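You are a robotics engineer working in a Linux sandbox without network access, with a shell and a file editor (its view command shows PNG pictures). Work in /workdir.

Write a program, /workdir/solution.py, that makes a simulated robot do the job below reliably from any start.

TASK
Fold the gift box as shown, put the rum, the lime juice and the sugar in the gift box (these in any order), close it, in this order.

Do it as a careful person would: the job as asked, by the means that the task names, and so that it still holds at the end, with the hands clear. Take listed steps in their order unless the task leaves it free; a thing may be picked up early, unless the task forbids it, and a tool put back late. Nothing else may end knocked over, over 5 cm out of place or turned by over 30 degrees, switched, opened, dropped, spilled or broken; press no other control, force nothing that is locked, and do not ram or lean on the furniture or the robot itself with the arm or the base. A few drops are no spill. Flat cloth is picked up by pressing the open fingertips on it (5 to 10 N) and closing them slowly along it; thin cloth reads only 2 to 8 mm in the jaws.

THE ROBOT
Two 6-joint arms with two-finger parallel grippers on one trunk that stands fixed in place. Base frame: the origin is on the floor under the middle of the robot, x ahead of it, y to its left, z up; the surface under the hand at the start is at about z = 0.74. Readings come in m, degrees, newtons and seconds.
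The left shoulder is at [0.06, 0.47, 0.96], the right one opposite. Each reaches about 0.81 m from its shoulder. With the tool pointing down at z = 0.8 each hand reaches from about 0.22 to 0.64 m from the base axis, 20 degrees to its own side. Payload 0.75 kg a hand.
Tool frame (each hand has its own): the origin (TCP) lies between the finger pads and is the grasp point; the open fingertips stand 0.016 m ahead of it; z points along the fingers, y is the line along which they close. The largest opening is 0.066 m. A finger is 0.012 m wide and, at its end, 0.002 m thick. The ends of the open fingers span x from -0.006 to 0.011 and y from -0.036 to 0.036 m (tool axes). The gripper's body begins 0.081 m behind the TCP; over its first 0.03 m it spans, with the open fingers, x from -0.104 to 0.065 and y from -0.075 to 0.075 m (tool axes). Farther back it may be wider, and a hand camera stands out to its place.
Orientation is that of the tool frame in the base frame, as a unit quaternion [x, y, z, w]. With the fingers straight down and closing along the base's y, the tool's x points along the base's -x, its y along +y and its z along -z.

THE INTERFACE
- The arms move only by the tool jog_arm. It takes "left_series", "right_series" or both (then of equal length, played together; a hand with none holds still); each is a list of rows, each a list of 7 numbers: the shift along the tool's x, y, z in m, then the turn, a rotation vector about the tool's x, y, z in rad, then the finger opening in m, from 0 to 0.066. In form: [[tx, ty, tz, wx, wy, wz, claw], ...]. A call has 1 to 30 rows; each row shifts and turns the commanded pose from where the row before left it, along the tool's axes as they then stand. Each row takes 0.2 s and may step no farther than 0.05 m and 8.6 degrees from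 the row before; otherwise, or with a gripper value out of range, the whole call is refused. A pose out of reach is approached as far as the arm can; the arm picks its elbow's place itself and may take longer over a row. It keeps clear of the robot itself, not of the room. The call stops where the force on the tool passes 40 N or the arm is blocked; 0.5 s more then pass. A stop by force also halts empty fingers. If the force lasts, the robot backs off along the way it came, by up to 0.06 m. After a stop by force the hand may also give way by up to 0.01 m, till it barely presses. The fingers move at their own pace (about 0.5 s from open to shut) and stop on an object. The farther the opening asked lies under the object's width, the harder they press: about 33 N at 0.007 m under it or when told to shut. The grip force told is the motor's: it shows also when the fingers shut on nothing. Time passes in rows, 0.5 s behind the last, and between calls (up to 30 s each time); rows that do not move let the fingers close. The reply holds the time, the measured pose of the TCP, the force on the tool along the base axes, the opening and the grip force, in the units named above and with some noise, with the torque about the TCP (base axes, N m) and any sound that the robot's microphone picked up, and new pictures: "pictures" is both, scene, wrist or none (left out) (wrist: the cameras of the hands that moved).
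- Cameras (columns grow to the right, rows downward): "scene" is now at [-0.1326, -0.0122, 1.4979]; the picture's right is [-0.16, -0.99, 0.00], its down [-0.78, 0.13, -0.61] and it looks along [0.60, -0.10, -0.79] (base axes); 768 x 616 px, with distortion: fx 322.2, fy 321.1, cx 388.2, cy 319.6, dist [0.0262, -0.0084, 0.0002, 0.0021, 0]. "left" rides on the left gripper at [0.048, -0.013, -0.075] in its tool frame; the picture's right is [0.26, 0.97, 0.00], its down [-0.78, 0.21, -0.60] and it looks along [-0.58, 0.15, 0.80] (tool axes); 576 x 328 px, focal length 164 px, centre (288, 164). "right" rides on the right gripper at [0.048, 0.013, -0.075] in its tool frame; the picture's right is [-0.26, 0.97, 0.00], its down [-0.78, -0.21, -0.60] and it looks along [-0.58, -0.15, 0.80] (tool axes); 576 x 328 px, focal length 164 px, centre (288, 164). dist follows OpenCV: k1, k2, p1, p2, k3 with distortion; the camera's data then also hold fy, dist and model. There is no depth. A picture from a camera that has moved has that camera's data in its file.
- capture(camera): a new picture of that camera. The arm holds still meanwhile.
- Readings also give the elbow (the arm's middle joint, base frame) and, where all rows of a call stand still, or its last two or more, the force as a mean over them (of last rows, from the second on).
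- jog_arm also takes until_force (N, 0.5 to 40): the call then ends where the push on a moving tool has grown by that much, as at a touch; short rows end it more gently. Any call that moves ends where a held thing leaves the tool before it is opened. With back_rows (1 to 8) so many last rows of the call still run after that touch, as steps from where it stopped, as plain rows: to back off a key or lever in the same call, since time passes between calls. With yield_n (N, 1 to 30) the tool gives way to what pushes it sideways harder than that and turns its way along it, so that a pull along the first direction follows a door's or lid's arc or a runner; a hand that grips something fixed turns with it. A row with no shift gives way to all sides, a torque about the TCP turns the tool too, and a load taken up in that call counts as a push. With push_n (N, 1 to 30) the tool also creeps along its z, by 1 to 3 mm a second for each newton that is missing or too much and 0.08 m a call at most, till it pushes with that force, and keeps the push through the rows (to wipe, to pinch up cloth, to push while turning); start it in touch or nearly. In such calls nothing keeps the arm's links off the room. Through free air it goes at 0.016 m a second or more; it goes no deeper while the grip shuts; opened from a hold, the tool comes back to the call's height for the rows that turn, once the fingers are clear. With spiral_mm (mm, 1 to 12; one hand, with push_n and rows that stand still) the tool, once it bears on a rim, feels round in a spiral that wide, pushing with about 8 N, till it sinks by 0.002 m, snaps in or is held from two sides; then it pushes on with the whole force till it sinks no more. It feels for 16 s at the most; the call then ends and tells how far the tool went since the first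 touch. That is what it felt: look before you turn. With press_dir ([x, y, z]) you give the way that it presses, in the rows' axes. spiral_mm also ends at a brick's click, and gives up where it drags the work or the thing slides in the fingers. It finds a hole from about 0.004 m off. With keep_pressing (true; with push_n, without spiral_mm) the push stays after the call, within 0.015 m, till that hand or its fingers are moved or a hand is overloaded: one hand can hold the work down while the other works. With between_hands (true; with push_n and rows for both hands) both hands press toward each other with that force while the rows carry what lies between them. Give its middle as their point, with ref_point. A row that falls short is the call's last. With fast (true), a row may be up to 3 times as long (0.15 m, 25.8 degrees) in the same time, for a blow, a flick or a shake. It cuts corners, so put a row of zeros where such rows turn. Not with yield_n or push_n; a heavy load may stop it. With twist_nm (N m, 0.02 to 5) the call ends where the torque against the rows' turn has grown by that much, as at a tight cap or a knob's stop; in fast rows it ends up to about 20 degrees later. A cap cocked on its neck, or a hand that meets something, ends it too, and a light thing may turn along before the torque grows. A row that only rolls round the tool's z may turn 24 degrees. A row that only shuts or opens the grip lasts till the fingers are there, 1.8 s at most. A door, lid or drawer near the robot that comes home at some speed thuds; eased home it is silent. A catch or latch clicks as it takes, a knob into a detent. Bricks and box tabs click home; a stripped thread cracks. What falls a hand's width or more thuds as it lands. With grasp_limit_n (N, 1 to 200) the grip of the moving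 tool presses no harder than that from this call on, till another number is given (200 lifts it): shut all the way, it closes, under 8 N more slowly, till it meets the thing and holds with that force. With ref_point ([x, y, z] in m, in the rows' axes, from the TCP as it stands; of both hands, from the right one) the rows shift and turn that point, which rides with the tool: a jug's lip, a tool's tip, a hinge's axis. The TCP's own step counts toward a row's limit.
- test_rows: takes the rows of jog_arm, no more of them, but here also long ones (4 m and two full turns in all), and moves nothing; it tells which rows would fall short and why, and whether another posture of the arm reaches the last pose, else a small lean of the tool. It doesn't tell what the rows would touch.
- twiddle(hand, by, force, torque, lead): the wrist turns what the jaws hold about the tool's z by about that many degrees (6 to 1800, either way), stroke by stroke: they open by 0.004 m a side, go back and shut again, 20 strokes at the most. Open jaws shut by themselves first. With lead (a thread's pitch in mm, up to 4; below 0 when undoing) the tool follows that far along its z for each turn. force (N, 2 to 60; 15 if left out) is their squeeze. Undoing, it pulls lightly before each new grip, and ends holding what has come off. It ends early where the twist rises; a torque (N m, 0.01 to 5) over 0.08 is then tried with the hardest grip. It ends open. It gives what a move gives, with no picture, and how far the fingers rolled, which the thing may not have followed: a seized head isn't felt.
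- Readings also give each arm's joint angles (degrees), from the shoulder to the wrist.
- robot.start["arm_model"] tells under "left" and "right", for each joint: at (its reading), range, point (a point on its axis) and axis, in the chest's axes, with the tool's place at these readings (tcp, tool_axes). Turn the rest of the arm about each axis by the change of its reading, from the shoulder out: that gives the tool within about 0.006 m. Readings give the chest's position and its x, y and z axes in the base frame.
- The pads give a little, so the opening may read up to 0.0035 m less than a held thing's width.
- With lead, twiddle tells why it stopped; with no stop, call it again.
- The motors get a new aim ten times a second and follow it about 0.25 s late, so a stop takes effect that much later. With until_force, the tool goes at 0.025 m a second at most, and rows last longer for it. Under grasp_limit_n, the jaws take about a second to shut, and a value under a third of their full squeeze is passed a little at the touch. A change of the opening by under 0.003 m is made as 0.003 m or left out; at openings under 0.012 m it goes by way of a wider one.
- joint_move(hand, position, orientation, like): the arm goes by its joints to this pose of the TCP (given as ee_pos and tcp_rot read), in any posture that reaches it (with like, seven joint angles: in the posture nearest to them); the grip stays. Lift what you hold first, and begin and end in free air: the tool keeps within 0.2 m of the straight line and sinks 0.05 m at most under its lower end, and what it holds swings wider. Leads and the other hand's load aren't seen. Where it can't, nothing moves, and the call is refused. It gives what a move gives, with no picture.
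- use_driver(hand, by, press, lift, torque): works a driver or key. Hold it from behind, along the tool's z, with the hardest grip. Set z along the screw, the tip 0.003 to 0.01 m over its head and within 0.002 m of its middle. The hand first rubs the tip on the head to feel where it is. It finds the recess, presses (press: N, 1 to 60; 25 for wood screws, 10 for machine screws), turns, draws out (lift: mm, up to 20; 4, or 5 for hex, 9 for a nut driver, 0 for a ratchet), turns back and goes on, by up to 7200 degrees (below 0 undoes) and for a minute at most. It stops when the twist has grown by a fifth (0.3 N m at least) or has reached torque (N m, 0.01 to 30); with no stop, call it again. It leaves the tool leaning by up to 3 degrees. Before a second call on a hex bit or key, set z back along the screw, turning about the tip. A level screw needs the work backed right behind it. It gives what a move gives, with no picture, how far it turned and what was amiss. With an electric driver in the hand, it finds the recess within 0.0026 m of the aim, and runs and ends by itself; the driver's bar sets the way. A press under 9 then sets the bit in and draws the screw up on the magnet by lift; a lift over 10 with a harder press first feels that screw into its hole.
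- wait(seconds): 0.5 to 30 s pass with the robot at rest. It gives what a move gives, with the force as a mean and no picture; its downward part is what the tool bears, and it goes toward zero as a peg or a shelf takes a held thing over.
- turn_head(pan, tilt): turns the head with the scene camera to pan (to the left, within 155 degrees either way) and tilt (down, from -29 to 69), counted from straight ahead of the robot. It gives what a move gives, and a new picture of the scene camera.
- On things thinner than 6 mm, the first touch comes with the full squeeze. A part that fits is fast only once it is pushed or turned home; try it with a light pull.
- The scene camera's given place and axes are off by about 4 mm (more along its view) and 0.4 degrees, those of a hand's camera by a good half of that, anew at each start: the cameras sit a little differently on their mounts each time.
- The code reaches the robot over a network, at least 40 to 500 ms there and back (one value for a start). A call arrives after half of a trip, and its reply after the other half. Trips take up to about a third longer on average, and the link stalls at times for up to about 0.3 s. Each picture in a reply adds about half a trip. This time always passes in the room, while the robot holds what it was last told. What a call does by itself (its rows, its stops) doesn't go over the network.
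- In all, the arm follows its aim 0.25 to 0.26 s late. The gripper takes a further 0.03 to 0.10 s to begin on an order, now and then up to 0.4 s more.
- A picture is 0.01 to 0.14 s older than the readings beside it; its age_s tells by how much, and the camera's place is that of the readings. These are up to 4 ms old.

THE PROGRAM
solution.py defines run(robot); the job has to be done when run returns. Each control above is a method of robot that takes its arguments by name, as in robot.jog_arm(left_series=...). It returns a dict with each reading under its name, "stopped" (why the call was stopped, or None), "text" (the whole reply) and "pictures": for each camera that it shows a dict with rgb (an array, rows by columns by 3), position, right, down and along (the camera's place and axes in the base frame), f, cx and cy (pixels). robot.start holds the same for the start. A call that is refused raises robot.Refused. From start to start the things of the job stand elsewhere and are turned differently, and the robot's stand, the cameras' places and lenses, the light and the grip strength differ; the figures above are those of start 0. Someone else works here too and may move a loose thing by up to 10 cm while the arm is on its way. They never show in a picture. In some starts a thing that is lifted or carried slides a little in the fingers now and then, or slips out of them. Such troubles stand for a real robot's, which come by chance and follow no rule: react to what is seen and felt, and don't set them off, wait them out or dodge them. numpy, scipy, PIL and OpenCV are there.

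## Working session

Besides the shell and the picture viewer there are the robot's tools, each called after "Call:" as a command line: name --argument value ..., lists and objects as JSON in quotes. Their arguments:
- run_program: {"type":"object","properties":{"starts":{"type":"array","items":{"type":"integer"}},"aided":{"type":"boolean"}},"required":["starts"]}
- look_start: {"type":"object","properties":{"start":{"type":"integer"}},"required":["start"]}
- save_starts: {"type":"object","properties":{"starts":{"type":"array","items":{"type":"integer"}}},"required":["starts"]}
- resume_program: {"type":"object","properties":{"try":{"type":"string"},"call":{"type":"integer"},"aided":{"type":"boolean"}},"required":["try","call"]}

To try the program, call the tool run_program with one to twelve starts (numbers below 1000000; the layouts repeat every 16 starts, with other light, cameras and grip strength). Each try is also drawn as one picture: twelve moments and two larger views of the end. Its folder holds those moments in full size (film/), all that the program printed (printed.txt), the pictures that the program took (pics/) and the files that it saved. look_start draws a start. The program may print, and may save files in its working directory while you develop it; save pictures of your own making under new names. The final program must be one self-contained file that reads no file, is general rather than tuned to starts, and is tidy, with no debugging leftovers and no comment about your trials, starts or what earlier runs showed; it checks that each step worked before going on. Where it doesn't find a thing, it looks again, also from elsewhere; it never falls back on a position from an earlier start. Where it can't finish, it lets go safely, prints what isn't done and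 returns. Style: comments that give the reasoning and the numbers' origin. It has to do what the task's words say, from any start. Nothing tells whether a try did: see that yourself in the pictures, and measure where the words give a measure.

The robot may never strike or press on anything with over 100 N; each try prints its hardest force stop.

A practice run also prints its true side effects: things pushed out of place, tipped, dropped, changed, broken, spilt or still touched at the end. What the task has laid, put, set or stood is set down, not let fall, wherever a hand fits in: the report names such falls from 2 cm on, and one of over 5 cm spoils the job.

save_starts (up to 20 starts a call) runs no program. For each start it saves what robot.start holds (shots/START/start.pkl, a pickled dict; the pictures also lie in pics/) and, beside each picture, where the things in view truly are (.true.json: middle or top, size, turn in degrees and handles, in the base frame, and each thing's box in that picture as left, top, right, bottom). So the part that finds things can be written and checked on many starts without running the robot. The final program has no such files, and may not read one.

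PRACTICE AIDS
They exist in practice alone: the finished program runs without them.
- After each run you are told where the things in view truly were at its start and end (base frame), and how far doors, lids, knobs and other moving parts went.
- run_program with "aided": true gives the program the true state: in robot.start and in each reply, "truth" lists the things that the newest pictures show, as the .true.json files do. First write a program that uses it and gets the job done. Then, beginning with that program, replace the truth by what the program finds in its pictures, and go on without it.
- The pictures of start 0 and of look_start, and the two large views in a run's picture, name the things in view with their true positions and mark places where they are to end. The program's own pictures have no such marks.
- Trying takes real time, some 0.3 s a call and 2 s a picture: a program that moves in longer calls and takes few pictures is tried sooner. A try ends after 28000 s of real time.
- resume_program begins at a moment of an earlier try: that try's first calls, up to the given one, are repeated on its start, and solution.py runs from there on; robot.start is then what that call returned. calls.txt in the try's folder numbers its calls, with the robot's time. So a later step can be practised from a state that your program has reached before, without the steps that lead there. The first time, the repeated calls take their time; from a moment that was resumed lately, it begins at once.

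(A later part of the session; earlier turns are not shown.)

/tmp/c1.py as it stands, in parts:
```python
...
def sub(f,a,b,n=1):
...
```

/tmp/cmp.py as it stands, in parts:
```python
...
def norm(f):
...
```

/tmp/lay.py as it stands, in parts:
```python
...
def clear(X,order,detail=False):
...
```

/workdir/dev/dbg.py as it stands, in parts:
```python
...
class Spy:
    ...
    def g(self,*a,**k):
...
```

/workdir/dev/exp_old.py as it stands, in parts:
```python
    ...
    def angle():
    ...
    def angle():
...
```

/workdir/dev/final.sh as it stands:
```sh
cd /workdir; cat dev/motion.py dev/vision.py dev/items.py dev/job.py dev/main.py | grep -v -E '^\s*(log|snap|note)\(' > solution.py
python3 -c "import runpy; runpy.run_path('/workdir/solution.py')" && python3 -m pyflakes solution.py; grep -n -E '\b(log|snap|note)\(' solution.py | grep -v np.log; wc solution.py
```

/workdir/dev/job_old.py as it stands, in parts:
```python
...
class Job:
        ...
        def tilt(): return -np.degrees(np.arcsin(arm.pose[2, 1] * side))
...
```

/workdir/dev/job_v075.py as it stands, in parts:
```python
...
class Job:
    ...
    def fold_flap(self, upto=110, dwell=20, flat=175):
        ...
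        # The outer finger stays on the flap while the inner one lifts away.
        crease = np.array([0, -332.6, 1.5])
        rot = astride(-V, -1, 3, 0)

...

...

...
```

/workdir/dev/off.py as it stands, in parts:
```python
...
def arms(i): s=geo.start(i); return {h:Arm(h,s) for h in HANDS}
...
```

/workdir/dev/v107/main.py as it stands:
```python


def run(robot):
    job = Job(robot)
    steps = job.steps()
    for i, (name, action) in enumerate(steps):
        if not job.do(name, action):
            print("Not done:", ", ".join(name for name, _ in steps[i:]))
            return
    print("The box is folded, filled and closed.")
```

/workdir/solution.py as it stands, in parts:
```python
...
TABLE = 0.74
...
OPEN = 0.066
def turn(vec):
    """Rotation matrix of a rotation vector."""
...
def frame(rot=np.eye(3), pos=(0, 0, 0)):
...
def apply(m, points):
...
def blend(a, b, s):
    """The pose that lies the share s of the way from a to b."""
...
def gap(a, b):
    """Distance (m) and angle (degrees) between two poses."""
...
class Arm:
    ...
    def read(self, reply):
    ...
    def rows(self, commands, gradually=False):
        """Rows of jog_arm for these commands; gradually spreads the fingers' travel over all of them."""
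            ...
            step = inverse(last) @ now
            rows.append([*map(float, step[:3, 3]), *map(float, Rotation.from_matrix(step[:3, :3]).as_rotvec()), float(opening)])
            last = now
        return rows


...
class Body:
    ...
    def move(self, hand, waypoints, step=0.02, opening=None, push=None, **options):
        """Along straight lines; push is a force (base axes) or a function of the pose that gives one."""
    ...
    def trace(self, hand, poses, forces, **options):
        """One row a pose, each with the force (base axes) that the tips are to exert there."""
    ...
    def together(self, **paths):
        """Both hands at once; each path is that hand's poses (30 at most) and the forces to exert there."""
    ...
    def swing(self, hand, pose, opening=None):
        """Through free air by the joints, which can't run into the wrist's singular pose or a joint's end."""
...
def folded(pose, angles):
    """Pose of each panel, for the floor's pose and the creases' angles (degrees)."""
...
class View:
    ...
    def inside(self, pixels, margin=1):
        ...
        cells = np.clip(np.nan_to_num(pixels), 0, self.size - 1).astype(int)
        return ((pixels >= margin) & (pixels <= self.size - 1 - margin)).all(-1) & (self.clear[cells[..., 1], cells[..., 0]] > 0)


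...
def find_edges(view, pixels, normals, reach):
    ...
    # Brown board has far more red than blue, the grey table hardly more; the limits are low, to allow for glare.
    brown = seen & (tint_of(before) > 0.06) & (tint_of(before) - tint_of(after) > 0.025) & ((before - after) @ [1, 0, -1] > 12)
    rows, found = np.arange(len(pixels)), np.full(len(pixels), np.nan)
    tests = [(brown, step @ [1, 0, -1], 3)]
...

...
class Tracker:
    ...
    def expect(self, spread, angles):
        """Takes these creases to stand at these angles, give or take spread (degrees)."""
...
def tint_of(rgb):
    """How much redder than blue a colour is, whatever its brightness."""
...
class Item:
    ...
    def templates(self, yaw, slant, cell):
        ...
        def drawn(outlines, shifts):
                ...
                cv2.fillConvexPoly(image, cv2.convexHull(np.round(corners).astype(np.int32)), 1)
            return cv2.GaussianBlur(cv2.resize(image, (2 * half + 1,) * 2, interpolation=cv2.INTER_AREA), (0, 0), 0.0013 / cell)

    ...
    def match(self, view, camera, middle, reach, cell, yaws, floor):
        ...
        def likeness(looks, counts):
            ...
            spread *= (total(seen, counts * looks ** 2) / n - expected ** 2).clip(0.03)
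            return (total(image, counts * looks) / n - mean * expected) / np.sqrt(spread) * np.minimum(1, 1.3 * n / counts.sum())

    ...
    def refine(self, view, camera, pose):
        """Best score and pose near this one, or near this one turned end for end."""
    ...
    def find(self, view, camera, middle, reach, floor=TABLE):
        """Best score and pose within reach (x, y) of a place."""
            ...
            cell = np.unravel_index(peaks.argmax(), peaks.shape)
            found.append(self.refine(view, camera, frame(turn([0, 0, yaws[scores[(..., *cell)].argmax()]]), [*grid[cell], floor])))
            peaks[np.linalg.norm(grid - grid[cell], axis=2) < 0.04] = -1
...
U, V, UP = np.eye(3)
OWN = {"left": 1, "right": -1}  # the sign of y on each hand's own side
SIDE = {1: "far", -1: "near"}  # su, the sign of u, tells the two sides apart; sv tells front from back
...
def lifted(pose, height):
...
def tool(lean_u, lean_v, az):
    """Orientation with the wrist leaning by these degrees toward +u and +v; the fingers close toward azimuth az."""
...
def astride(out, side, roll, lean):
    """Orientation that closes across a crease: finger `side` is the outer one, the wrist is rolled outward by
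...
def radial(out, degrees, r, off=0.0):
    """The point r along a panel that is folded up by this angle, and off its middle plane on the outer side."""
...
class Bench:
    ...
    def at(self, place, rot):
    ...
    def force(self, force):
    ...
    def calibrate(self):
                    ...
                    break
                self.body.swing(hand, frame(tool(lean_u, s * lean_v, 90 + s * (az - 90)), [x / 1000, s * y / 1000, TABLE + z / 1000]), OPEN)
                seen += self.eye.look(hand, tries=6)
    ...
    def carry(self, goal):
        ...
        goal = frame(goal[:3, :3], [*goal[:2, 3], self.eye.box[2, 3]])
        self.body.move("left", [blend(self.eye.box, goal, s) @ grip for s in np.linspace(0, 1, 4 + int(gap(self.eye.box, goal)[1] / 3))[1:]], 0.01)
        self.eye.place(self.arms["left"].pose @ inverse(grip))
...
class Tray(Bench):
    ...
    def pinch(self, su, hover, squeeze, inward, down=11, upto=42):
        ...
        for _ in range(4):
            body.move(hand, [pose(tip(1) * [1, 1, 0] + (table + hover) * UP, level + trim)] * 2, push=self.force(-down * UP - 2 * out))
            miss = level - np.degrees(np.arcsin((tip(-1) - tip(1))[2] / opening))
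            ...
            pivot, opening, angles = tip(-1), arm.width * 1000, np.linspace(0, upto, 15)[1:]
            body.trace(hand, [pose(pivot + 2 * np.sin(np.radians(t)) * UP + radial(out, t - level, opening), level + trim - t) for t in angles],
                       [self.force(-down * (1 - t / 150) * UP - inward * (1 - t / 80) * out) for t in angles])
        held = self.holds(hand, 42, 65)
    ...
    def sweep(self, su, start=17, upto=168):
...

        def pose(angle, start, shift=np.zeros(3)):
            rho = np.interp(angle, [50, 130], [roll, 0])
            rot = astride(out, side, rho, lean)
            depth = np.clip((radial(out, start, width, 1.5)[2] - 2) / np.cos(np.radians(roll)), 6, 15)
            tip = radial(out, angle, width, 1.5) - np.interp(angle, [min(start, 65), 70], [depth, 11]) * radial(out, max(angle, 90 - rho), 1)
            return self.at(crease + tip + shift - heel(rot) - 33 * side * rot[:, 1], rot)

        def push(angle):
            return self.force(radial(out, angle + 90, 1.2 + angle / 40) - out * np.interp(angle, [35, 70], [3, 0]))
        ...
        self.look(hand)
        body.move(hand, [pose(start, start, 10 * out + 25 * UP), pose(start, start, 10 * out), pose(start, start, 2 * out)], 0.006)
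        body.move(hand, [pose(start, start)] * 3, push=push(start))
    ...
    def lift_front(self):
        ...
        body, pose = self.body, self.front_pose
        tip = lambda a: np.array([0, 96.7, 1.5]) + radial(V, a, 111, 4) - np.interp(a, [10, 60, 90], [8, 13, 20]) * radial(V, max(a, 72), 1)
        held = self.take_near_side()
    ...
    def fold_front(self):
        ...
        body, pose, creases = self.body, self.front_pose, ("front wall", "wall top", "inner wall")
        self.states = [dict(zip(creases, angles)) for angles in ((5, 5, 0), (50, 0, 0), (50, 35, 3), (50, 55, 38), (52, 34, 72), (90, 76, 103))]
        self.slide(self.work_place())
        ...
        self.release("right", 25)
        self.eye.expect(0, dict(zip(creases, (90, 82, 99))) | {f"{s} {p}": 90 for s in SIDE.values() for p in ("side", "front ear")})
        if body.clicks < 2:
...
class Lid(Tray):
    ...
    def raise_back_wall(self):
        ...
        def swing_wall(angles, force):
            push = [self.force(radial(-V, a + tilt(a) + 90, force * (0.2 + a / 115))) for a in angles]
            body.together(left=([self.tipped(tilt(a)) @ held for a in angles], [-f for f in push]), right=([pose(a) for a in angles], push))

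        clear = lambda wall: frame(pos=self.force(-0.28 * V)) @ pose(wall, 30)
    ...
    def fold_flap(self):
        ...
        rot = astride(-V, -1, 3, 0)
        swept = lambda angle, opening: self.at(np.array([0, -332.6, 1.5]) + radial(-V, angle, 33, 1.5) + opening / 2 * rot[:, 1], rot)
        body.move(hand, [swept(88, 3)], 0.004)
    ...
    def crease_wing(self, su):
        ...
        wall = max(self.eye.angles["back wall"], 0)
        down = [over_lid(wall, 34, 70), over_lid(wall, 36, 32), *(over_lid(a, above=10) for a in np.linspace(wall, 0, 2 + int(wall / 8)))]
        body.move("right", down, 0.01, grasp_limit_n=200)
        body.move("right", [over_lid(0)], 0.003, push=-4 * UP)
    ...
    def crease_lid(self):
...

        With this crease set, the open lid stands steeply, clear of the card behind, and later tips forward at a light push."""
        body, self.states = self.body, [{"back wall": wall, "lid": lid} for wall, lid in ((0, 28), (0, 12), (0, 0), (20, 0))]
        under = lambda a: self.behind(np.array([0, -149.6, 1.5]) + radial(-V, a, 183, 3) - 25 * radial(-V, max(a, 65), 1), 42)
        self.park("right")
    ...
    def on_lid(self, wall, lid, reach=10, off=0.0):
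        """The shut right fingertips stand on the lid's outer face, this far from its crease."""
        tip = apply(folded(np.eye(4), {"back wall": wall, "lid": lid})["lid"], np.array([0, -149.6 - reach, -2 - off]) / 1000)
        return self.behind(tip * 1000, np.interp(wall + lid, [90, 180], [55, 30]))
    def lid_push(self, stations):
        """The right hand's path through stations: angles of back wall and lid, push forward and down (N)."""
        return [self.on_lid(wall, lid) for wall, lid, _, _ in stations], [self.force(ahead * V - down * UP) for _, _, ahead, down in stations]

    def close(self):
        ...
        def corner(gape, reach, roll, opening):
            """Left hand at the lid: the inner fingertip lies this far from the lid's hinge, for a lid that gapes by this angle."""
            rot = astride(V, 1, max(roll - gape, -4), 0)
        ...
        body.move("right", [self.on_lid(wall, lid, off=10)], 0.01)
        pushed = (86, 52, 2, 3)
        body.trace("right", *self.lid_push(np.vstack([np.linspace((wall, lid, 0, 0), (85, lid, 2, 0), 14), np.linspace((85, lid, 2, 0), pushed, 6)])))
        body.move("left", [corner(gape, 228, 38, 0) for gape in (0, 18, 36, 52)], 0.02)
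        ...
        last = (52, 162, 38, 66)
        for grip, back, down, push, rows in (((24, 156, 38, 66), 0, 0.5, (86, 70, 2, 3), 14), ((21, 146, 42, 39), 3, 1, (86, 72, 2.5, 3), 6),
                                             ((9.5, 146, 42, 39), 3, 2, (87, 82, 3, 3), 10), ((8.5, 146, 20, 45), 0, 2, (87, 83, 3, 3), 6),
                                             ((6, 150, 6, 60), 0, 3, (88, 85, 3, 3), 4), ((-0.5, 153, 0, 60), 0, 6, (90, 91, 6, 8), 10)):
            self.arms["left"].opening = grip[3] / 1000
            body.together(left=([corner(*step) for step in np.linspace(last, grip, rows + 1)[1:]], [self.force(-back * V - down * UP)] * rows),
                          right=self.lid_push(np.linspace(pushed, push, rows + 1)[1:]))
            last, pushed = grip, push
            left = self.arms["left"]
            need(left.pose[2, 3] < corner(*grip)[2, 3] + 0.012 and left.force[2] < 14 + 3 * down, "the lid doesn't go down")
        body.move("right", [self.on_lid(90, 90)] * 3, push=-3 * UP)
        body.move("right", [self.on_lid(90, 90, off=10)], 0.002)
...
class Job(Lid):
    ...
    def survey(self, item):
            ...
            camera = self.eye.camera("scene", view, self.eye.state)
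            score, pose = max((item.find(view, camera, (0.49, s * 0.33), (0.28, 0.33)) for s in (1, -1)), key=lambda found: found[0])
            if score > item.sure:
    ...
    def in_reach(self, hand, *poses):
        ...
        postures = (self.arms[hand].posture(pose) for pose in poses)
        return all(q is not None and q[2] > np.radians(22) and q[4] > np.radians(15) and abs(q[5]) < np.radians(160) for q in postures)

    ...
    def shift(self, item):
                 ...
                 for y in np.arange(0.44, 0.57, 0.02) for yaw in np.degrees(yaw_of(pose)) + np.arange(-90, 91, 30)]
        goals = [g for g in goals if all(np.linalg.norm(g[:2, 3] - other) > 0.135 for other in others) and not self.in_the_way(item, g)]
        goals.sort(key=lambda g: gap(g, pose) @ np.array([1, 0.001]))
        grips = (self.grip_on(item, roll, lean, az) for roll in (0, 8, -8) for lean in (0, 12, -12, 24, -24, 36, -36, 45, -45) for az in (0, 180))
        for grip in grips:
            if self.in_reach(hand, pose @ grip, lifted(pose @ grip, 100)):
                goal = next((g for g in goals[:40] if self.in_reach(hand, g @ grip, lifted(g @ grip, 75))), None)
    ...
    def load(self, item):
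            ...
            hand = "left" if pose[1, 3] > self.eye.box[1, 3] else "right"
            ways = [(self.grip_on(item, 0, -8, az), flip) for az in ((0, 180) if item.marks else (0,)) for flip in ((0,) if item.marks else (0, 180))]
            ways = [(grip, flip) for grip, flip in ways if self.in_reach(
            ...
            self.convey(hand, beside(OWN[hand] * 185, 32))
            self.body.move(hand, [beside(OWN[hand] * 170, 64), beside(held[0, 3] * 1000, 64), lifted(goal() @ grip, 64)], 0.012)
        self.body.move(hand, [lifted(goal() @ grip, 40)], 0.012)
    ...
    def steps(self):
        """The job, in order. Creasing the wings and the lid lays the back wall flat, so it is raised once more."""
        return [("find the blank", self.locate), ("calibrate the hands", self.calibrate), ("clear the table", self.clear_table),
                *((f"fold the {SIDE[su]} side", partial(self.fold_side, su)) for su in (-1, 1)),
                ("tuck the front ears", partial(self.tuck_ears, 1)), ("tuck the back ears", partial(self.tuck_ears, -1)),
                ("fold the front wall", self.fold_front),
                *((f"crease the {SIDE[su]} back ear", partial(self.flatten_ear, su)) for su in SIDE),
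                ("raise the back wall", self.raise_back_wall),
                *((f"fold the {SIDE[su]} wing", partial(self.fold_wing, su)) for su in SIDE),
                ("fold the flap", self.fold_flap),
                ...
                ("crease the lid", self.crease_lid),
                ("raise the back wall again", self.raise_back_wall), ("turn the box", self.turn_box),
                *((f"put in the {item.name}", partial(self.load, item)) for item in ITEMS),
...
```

```bash
cd /workdir; cp solution.py /tmp/before.py; cat > /tmp/c4.py <<'E'
exec(open('/tmp/c1.py').read())
sub(M,'''            rows.append([*map(float, step[:3, 3]), *map(float, Rotation.from_matrix(step[:3, :3]).as_rotvec()), float(opening)])''',
'''            rows.append(np.r_[step[:3, 3], Rotation.from_matrix(step[:3, :3]).as_rotvec(), opening].tolist())''')
sub(Vi,'''        return ((pixels >= margin) & (pixels <= self.size - 1 - margin)).all(-1) & (self.clear[cells[..., 1], cells[..., 0]] > 0)''',
'''        framed = ((pixels >= margin) & (pixels <= self.size - 1 - margin)).all(-1)
        return framed & (self.clear[cells[..., 1], cells[..., 0]] > 0)''')
sub(Vi,'''    brown = seen & (tint_of(before) > 0.06) & (tint_of(before) - tint_of(after) > 0.025) & ((before - after) @ [1, 0, -1] > 12)''',
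'''    brown = seen & (tint_of(before) > 0.06) & (tint_of(before) - tint_of(after) > 0.025)
    brown &= (before - after) @ [1, 0, -1] > 12''')
sub(I,'''            return cv2.GaussianBlur(cv2.resize(image, (2 * half + 1,) * 2, interpolation=cv2.INTER_AREA), (0, 0), 0.0013 / cell)''',
'''            image = cv2.resize(image, (2 * half + 1,) * 2, interpolation=cv2.INTER_AREA)
            return cv2.GaussianBlur(image, (0, 0), 0.0013 / cell)''')
sub(I,'''            return (total(image, counts * looks) / n - mean * expected) / np.sqrt(spread) * np.minimum(1, 1.3 * n / counts.sum())''',
'''            in_sight = np.minimum(1, 1.3 * n / counts.sum())
            return (total(image, counts * looks) / n - mean * expected) / np.sqrt(spread) * in_sight''')
sub(I,'''            found.append(self.refine(view, camera, frame(turn([0, 0, yaws[scores[(..., *cell)].argmax()]]), [*grid[cell], floor])))''',
'''            yaw = yaws[scores[(..., *cell)].argmax()]
            found.append(self.refine(view, camera, frame(turn([0, 0, yaw]), [*grid[cell], floor])))''')
sub(J,'''                self.body.swing(hand, frame(tool(lean_u, s * lean_v, 90 + s * (az - 90)), [x / 1000, s * y / 1000, TABLE + z / 1000]), OPEN)''',
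'''                rot = tool(lean_u, s * lean_v, 90 + s * (az - 90))
                self.body.swing(hand, frame(rot, [x / 1000, s * y / 1000, TABLE + z / 1000]), OPEN)''')
sub(J,'''        self.body.move("left", [blend(self.eye.box, goal, s) @ grip for s in np.linspace(0, 1, 4 + int(gap(self.eye.box, goal)[1] / 3))[1:]], 0.01)''',
'''        shares = np.linspace(0, 1, 4 + int(gap(self.eye.box, goal)[1] / 3))[1:]
        self.body.move("left", [blend(self.eye.box, goal, s) @ grip for s in shares], 0.01)''')
sub(J,'''            body.move(hand, [pose(tip(1) * [1, 1, 0] + (table + hover) * UP, level + trim)] * 2, push=self.force(-down * UP - 2 * out))''',
'''            place = tip(1) * [1, 1, 0] + (table + hover) * UP
            body.move(hand, [pose(place, level + trim)] * 2, push=self.force(-down * UP - 2 * out))''')
sub(J,'''            body.trace(hand, [pose(pivot + 2 * np.sin(np.radians(t)) * UP + radial(out, t - level, opening), level + trim - t) for t in angles],
''','''            arc = lambda t: pivot + 2 * np.sin(np.radians(t)) * UP + radial(out, t - level, opening)
            body.trace(hand, [pose(arc(t), level + trim - t) for t in angles],
''')
# the sweep's start angle is the same throughout
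sub(J,'''        def pose(angle, start, shift=np.zeros(3)):
            rho = np.interp(angle, [50, 130], [roll, 0])
            rot = astride(out, side, rho, lean)
            depth = np.clip((radial(out, start, width, 1.5)[2] - 2) / np.cos(np.radians(roll)), 6, 15)
            tip = radial(out, angle, width, 1.5) - np.interp(angle, [min(start, 65), 70], [depth, 11]) * radial(out, max(angle, 90 - rho), 1)
''','''        def pose(angle, start, shift=np.zeros(3)):
            """The fingertip reaches past the side's edge: at first as far as the table allows, later by 11 mm."""
            rho = np.interp(angle, [50, 130], [roll, 0])
            rot = astride(out, side, rho, lean)
            depth = np.clip((radial(out, start, width, 1.5)[2] - 2) / np.cos(np.radians(roll)), 6, 15)
            depth = np.interp(angle, [start, 70], [depth, 11])
            tip = radial(out, angle, width, 1.5) - depth * radial(out, max(angle, 90 - rho), 1)
''')
sub(J,'''        body.move(hand, [pose(start, start, 10 * out + 25 * UP), pose(start, start, 10 * out), pose(start, start, 2 * out)], 0.006)''',
'''        body.move(hand, [pose(start, start, shift) for shift in (10 * out + 25 * UP, 10 * out, 2 * out)], 0.006)''')
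sub(J,'''        tip = lambda a: np.array([0, 96.7, 1.5]) + radial(V, a, 111, 4) - np.interp(a, [10, 60, 90], [8, 13, 20]) * radial(V, max(a, 72), 1)''',
'''        overlap = lambda a: np.interp(a, [10, 60, 90], [8, 13, 20])
        tip = lambda a: np.array([0, 96.7, 1.5]) + radial(V, a, 111, 4) - overlap(a) * radial(V, max(a, 72), 1)''')
sub(J,'''        self.states = [dict(zip(creases, angles)) for angles in ((5, 5, 0), (50, 0, 0), (50, 35, 3), (50, 55, 38), (52, 34, 72), (90, 76, 103))]''',
'''        stages = (5, 5, 0), (50, 0, 0), (50, 35, 3), (50, 55, 38), (52, 34, 72), (90, 76, 103)
        self.states = [dict(zip(creases, angles)) for angles in stages]''')
sub(J,'''        self.eye.expect(0, dict(zip(creases, (90, 82, 99))) | {f"{s} {p}": 90 for s in SIDE.values() for p in ("side", "front ear")})''',
'''        self.eye.expect(0, dict(zip(creases, (90, 82, 99))))
        self.eye.expect(0, {f"{side} {part}": 90 for side in SIDE.values() for part in ("side", "front ear")})''')
sub(J,'''            body.together(left=([self.tipped(tilt(a)) @ held for a in angles], [-f for f in push]), right=([pose(a) for a in angles], push))''',
'''            body.together(left=([self.tipped(tilt(a)) @ held for a in angles], [-f for f in push]),
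                          right=([pose(a) for a in angles], push))''')
sub(J,'''        swept = lambda angle, opening: self.at(np.array([0, -332.6, 1.5]) + radial(-V, angle, 33, 1.5) + opening / 2 * rot[:, 1], rot)''',
'''        crease = np.array([0, -332.6, 1.5])
        swept = lambda angle, opening: self.at(crease + radial(-V, angle, 33, 1.5) + opening / 2 * rot[:, 1], rot)''')
sub(J,'''        down = [over_lid(wall, 34, 70), over_lid(wall, 36, 32), *(over_lid(a, above=10) for a in np.linspace(wall, 0, 2 + int(wall / 8)))]
        body.move("right", down, 0.01, grasp_limit_n=200)''','''        down = [over_lid(a, above=10) for a in np.linspace(wall, 0, 2 + int(wall / 8))]
        body.move("right", [over_lid(wall, 34, 70), over_lid(wall, 36, 32), *down], 0.01, grasp_limit_n=200)''')
sub(J,"With this crease set, the open lid stands steeply, clear of the card behind, and later tips forward at a light push.","With this crease set, the open lid stands steeply, clear of the card behind, and tips forward when pushed.")
sub(J,'''        under = lambda a: self.behind(np.array([0, -149.6, 1.5]) + radial(-V, a, 183, 3) - 25 * radial(-V, max(a, 65), 1), 42)''',
'''        crease = np.array([0, -149.6, 1.5])
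        under = lambda a: self.behind(crease + radial(-V, a, 183, 3) - 25 * radial(-V, max(a, 65), 1), 42)''')
sub(J,'''        tip = apply(folded(np.eye(4), {"back wall": wall, "lid": lid})["lid"], np.array([0, -149.6 - reach, -2 - off]) / 1000)''',
'''        panel = folded(np.eye(4), {"back wall": wall, "lid": lid})["lid"]
        tip = apply(panel, np.array([0, -149.6 - reach, -2 - off]) / 1000)''')
sub(J,'''        return [self.on_lid(wall, lid) for wall, lid, _, _ in stations], [self.force(ahead * V - down * UP) for _, _, ahead, down in stations]''',
'''        return ([self.on_lid(wall, lid) for wall, lid, _, _ in stations],
                [self.force(ahead * V - down * UP) for _, _, ahead, down in stations])''')
sub(J,"Left hand at the lid: the inner fingertip lies this far from the lid's hinge, for a lid that gapes by this angle.","The left hand's inner fingertip lies this far from the hinge of a lid that gapes by this angle.")
sub(J,'''        pushed = (86, 52, 2, 3)
        body.trace("right", *self.lid_push(np.vstack([np.linspace((wall, lid, 0, 0), (85, lid, 2, 0), 14), np.linspace((85, lid, 2, 0), pushed, 6)])))''',
'''        upright, pushed = (85, lid, 2, 0), (86, 52, 2, 3)
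        stations = np.vstack([np.linspace((wall, lid, 0, 0), upright, 14), np.linspace(upright, pushed, 6)])
        body.trace("right", *self.lid_push(stations))''')
sub(J,'''        for grip, back, down, push, rows in (((24, 156, 38, 66), 0, 0.5, (86, 70, 2, 3), 14), ((21, 146, 42, 39), 3, 1, (86, 72, 2.5, 3), 6),
                                             ((9.5, 146, 42, 39), 3, 2, (87, 82, 3, 3), 10), ((8.5, 146, 20, 45), 0, 2, (87, 83, 3, 3), 6),
                                             ((6, 150, 6, 60), 0, 3, (88, 85, 3, 3), 4), ((-0.5, 153, 0, 60), 0, 6, (90, 91, 6, 8), 10)):
            self.arms["left"].opening = grip[3] / 1000
            body.together(left=([corner(*step) for step in np.linspace(last, grip, rows + 1)[1:]], [self.force(-back * V - down * UP)] * rows),
''','''        for grip, back, down, push, rows in (((24, 156, 38, 66), 0, 0.5, (86, 70, 2, 3), 14),
                                             ((21, 146, 42, 39), 3, 1, (86, 72, 2.5, 3), 6),
                                             ((9.5, 146, 42, 39), 3, 2, (87, 82, 3, 3), 10),
                                             ((8.5, 146, 20, 45), 0, 2, (87, 83, 3, 3), 6),
                                             ((6, 150, 6, 60), 0, 3, (88, 85, 3, 3), 4),
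                                             ((-0.5, 153, 0, 60), 0, 6, (90, 91, 6, 8), 10)):
            self.arms["left"].opening = grip[3] / 1000
            way = [corner(*step) for step in np.linspace(last, grip, rows + 1)[1:]]
            body.together(left=(way, [self.force(-back * V - down * UP)] * rows),
''')
sub(J,'''            score, pose = max((item.find(view, camera, (0.49, s * 0.33), (0.28, 0.33)) for s in (1, -1)), key=lambda found: found[0])''',
'''            halves = [item.find(view, camera, (0.49, s * 0.33), (0.28, 0.33)) for s in (1, -1)]
            score, pose = max(halves, key=lambda found: found[0])''')
sub(J,'''        return all(q is not None and q[2] > np.radians(22) and q[4] > np.radians(15) and abs(q[5]) < np.radians(160) for q in postures)''',
'''        elbow, wrist, roll = np.radians([22, 15, 160])
        return all(q is not None and q[2] > elbow and q[4] > wrist and abs(q[5]) < roll for q in postures)''')
sub(J,'''        goals = [g for g in goals if all(np.linalg.norm(g[:2, 3] - other) > 0.135 for other in others) and not self.in_the_way(item, g)]''',
'''        # Farther apart than the longest thing is long, no two can touch.
        free = lambda goal: all(np.linalg.norm(goal[:2, 3] - other) > 0.135 for other in others)
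        goals = [g for g in goals if free(g) and not self.in_the_way(item, g)]''')
sub(J,'''        grips = (self.grip_on(item, roll, lean, az) for roll in (0, 8, -8) for lean in (0, 12, -12, 24, -24, 36, -36, 45, -45) for az in (0, 180))
        for grip in grips:
''','''        for roll, lean, az in product((0, 8, -8), (0, 12, -12, 24, -24, 36, -36, 45, -45), (0, 180)):
            grip = self.grip_on(item, roll, lean, az)
''')
sub(J,'''            ways = [(self.grip_on(item, 0, -8, az), flip) for az in ((0, 180) if item.marks else (0,)) for flip in ((0,) if item.marks else (0, 180))]''',
'''            # A bottle can be gripped either way round; the sugar is alike at both ends, so it may be laid either way.
            turns = ((0, 0), (180, 0)) if item.marks else ((0, 0), (0, 180))
            ways = [(self.grip_on(item, 0, -8, az), flip) for az, flip in turns]''')
sub(J,'''            self.body.move(hand, [beside(OWN[hand] * 170, 64), beside(held[0, 3] * 1000, 64), lifted(goal() @ grip, 64)], 0.012)''',
'''            way = [beside(OWN[hand] * 170, 64), beside(held[0, 3] * 1000, 64), lifted(goal() @ grip, 64)]
            self.body.move(hand, way, 0.012)''')
sub(J,'''        return [("find the blank", self.locate), ("calibrate the hands", self.calibrate), ("clear the table", self.clear_table),
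''','''        return [("find the blank", self.locate),
                ("calibrate the hands", self.calibrate),
                ("clear the table", self.clear_table),
''')
sub(J,'''("tuck the front ears", partial(self.tuck_ears, 1)), ("tuck the back ears"''','''("tuck the front ears", partial(self.tuck_ears, 1)),
                ("tuck the back ears"''')
sub(J,'''self.raise_back_wall), ("turn the box"''','''self.raise_back_wall),
                ("turn the box"''')
E
python3 /tmp/c4.py && sh dev/final.sh 2>&1 | tail -1; awk 'length>125' solution.py | wc -l; cp solution.py dev/final_v108.py; sh dev/mk.sh 22; python3 dev/dry.py 9 2 2>&1 | tail -12; cp dev/final_v108.py solution.py
```

```text
  1876  13010 100285 solution.py
0
fold the near wing         hands 322 table 86 plate 24 -card -414 straight 98 J5 41 limit 19[fold_wing:614] lid 19 
fold the flap              hands 221 table 95 plate 89 -card -429 straight 98 J5 41 limit 34 lid 1[fold_flap:650] the flap doesn't stay up
crease the far wing        hands 150 table 55 plate 114 -card -477 straight 59 J5 25 limit 27 lid 1[crease_wing:690] the wing doesn't stay upright
crease the near wing       hands 175 table 55 plate 51 -card -414 straight 89 J5 37 limit 27 the wing doesn't stay upright
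crease the lid             hands 156 table 33 plate 122 -card -460 straight 74 J5 32 limit 17[hold:177/crease_lid:724] 
raise the back wall again  hands 142 table 36 plate 119 -card -456 straight 94 J5 31 limit 33 
turn the box               hands 280 table 102 plate 41 -card -426 straight 60 J5 48 limit 18[carry:221/turn_box:967] lid 2[carry:221/turn_box:967] 
put in the sugar           hands 306 table 91 plate 60 -card -435 straight 52 J5 39 limit 13[set_down:895/load:1009] lid 46 
put in the lime juice      hands 335 table 89 plate 48 -card -524 straight 78 J5 40 limit 27 lid 91 
put in the rum             hands 301 table 91 plate 59 -card -522 straight 68 J5 42 limit 22[set_down:895/load:1009] lid 88 
close the box              hands 79 table 41 plate 41 -card -451 straight 61 J5 33 limit 18[take_front:211/carry:217] lid -10[close:797] 
['s', 'l', 'r']
```

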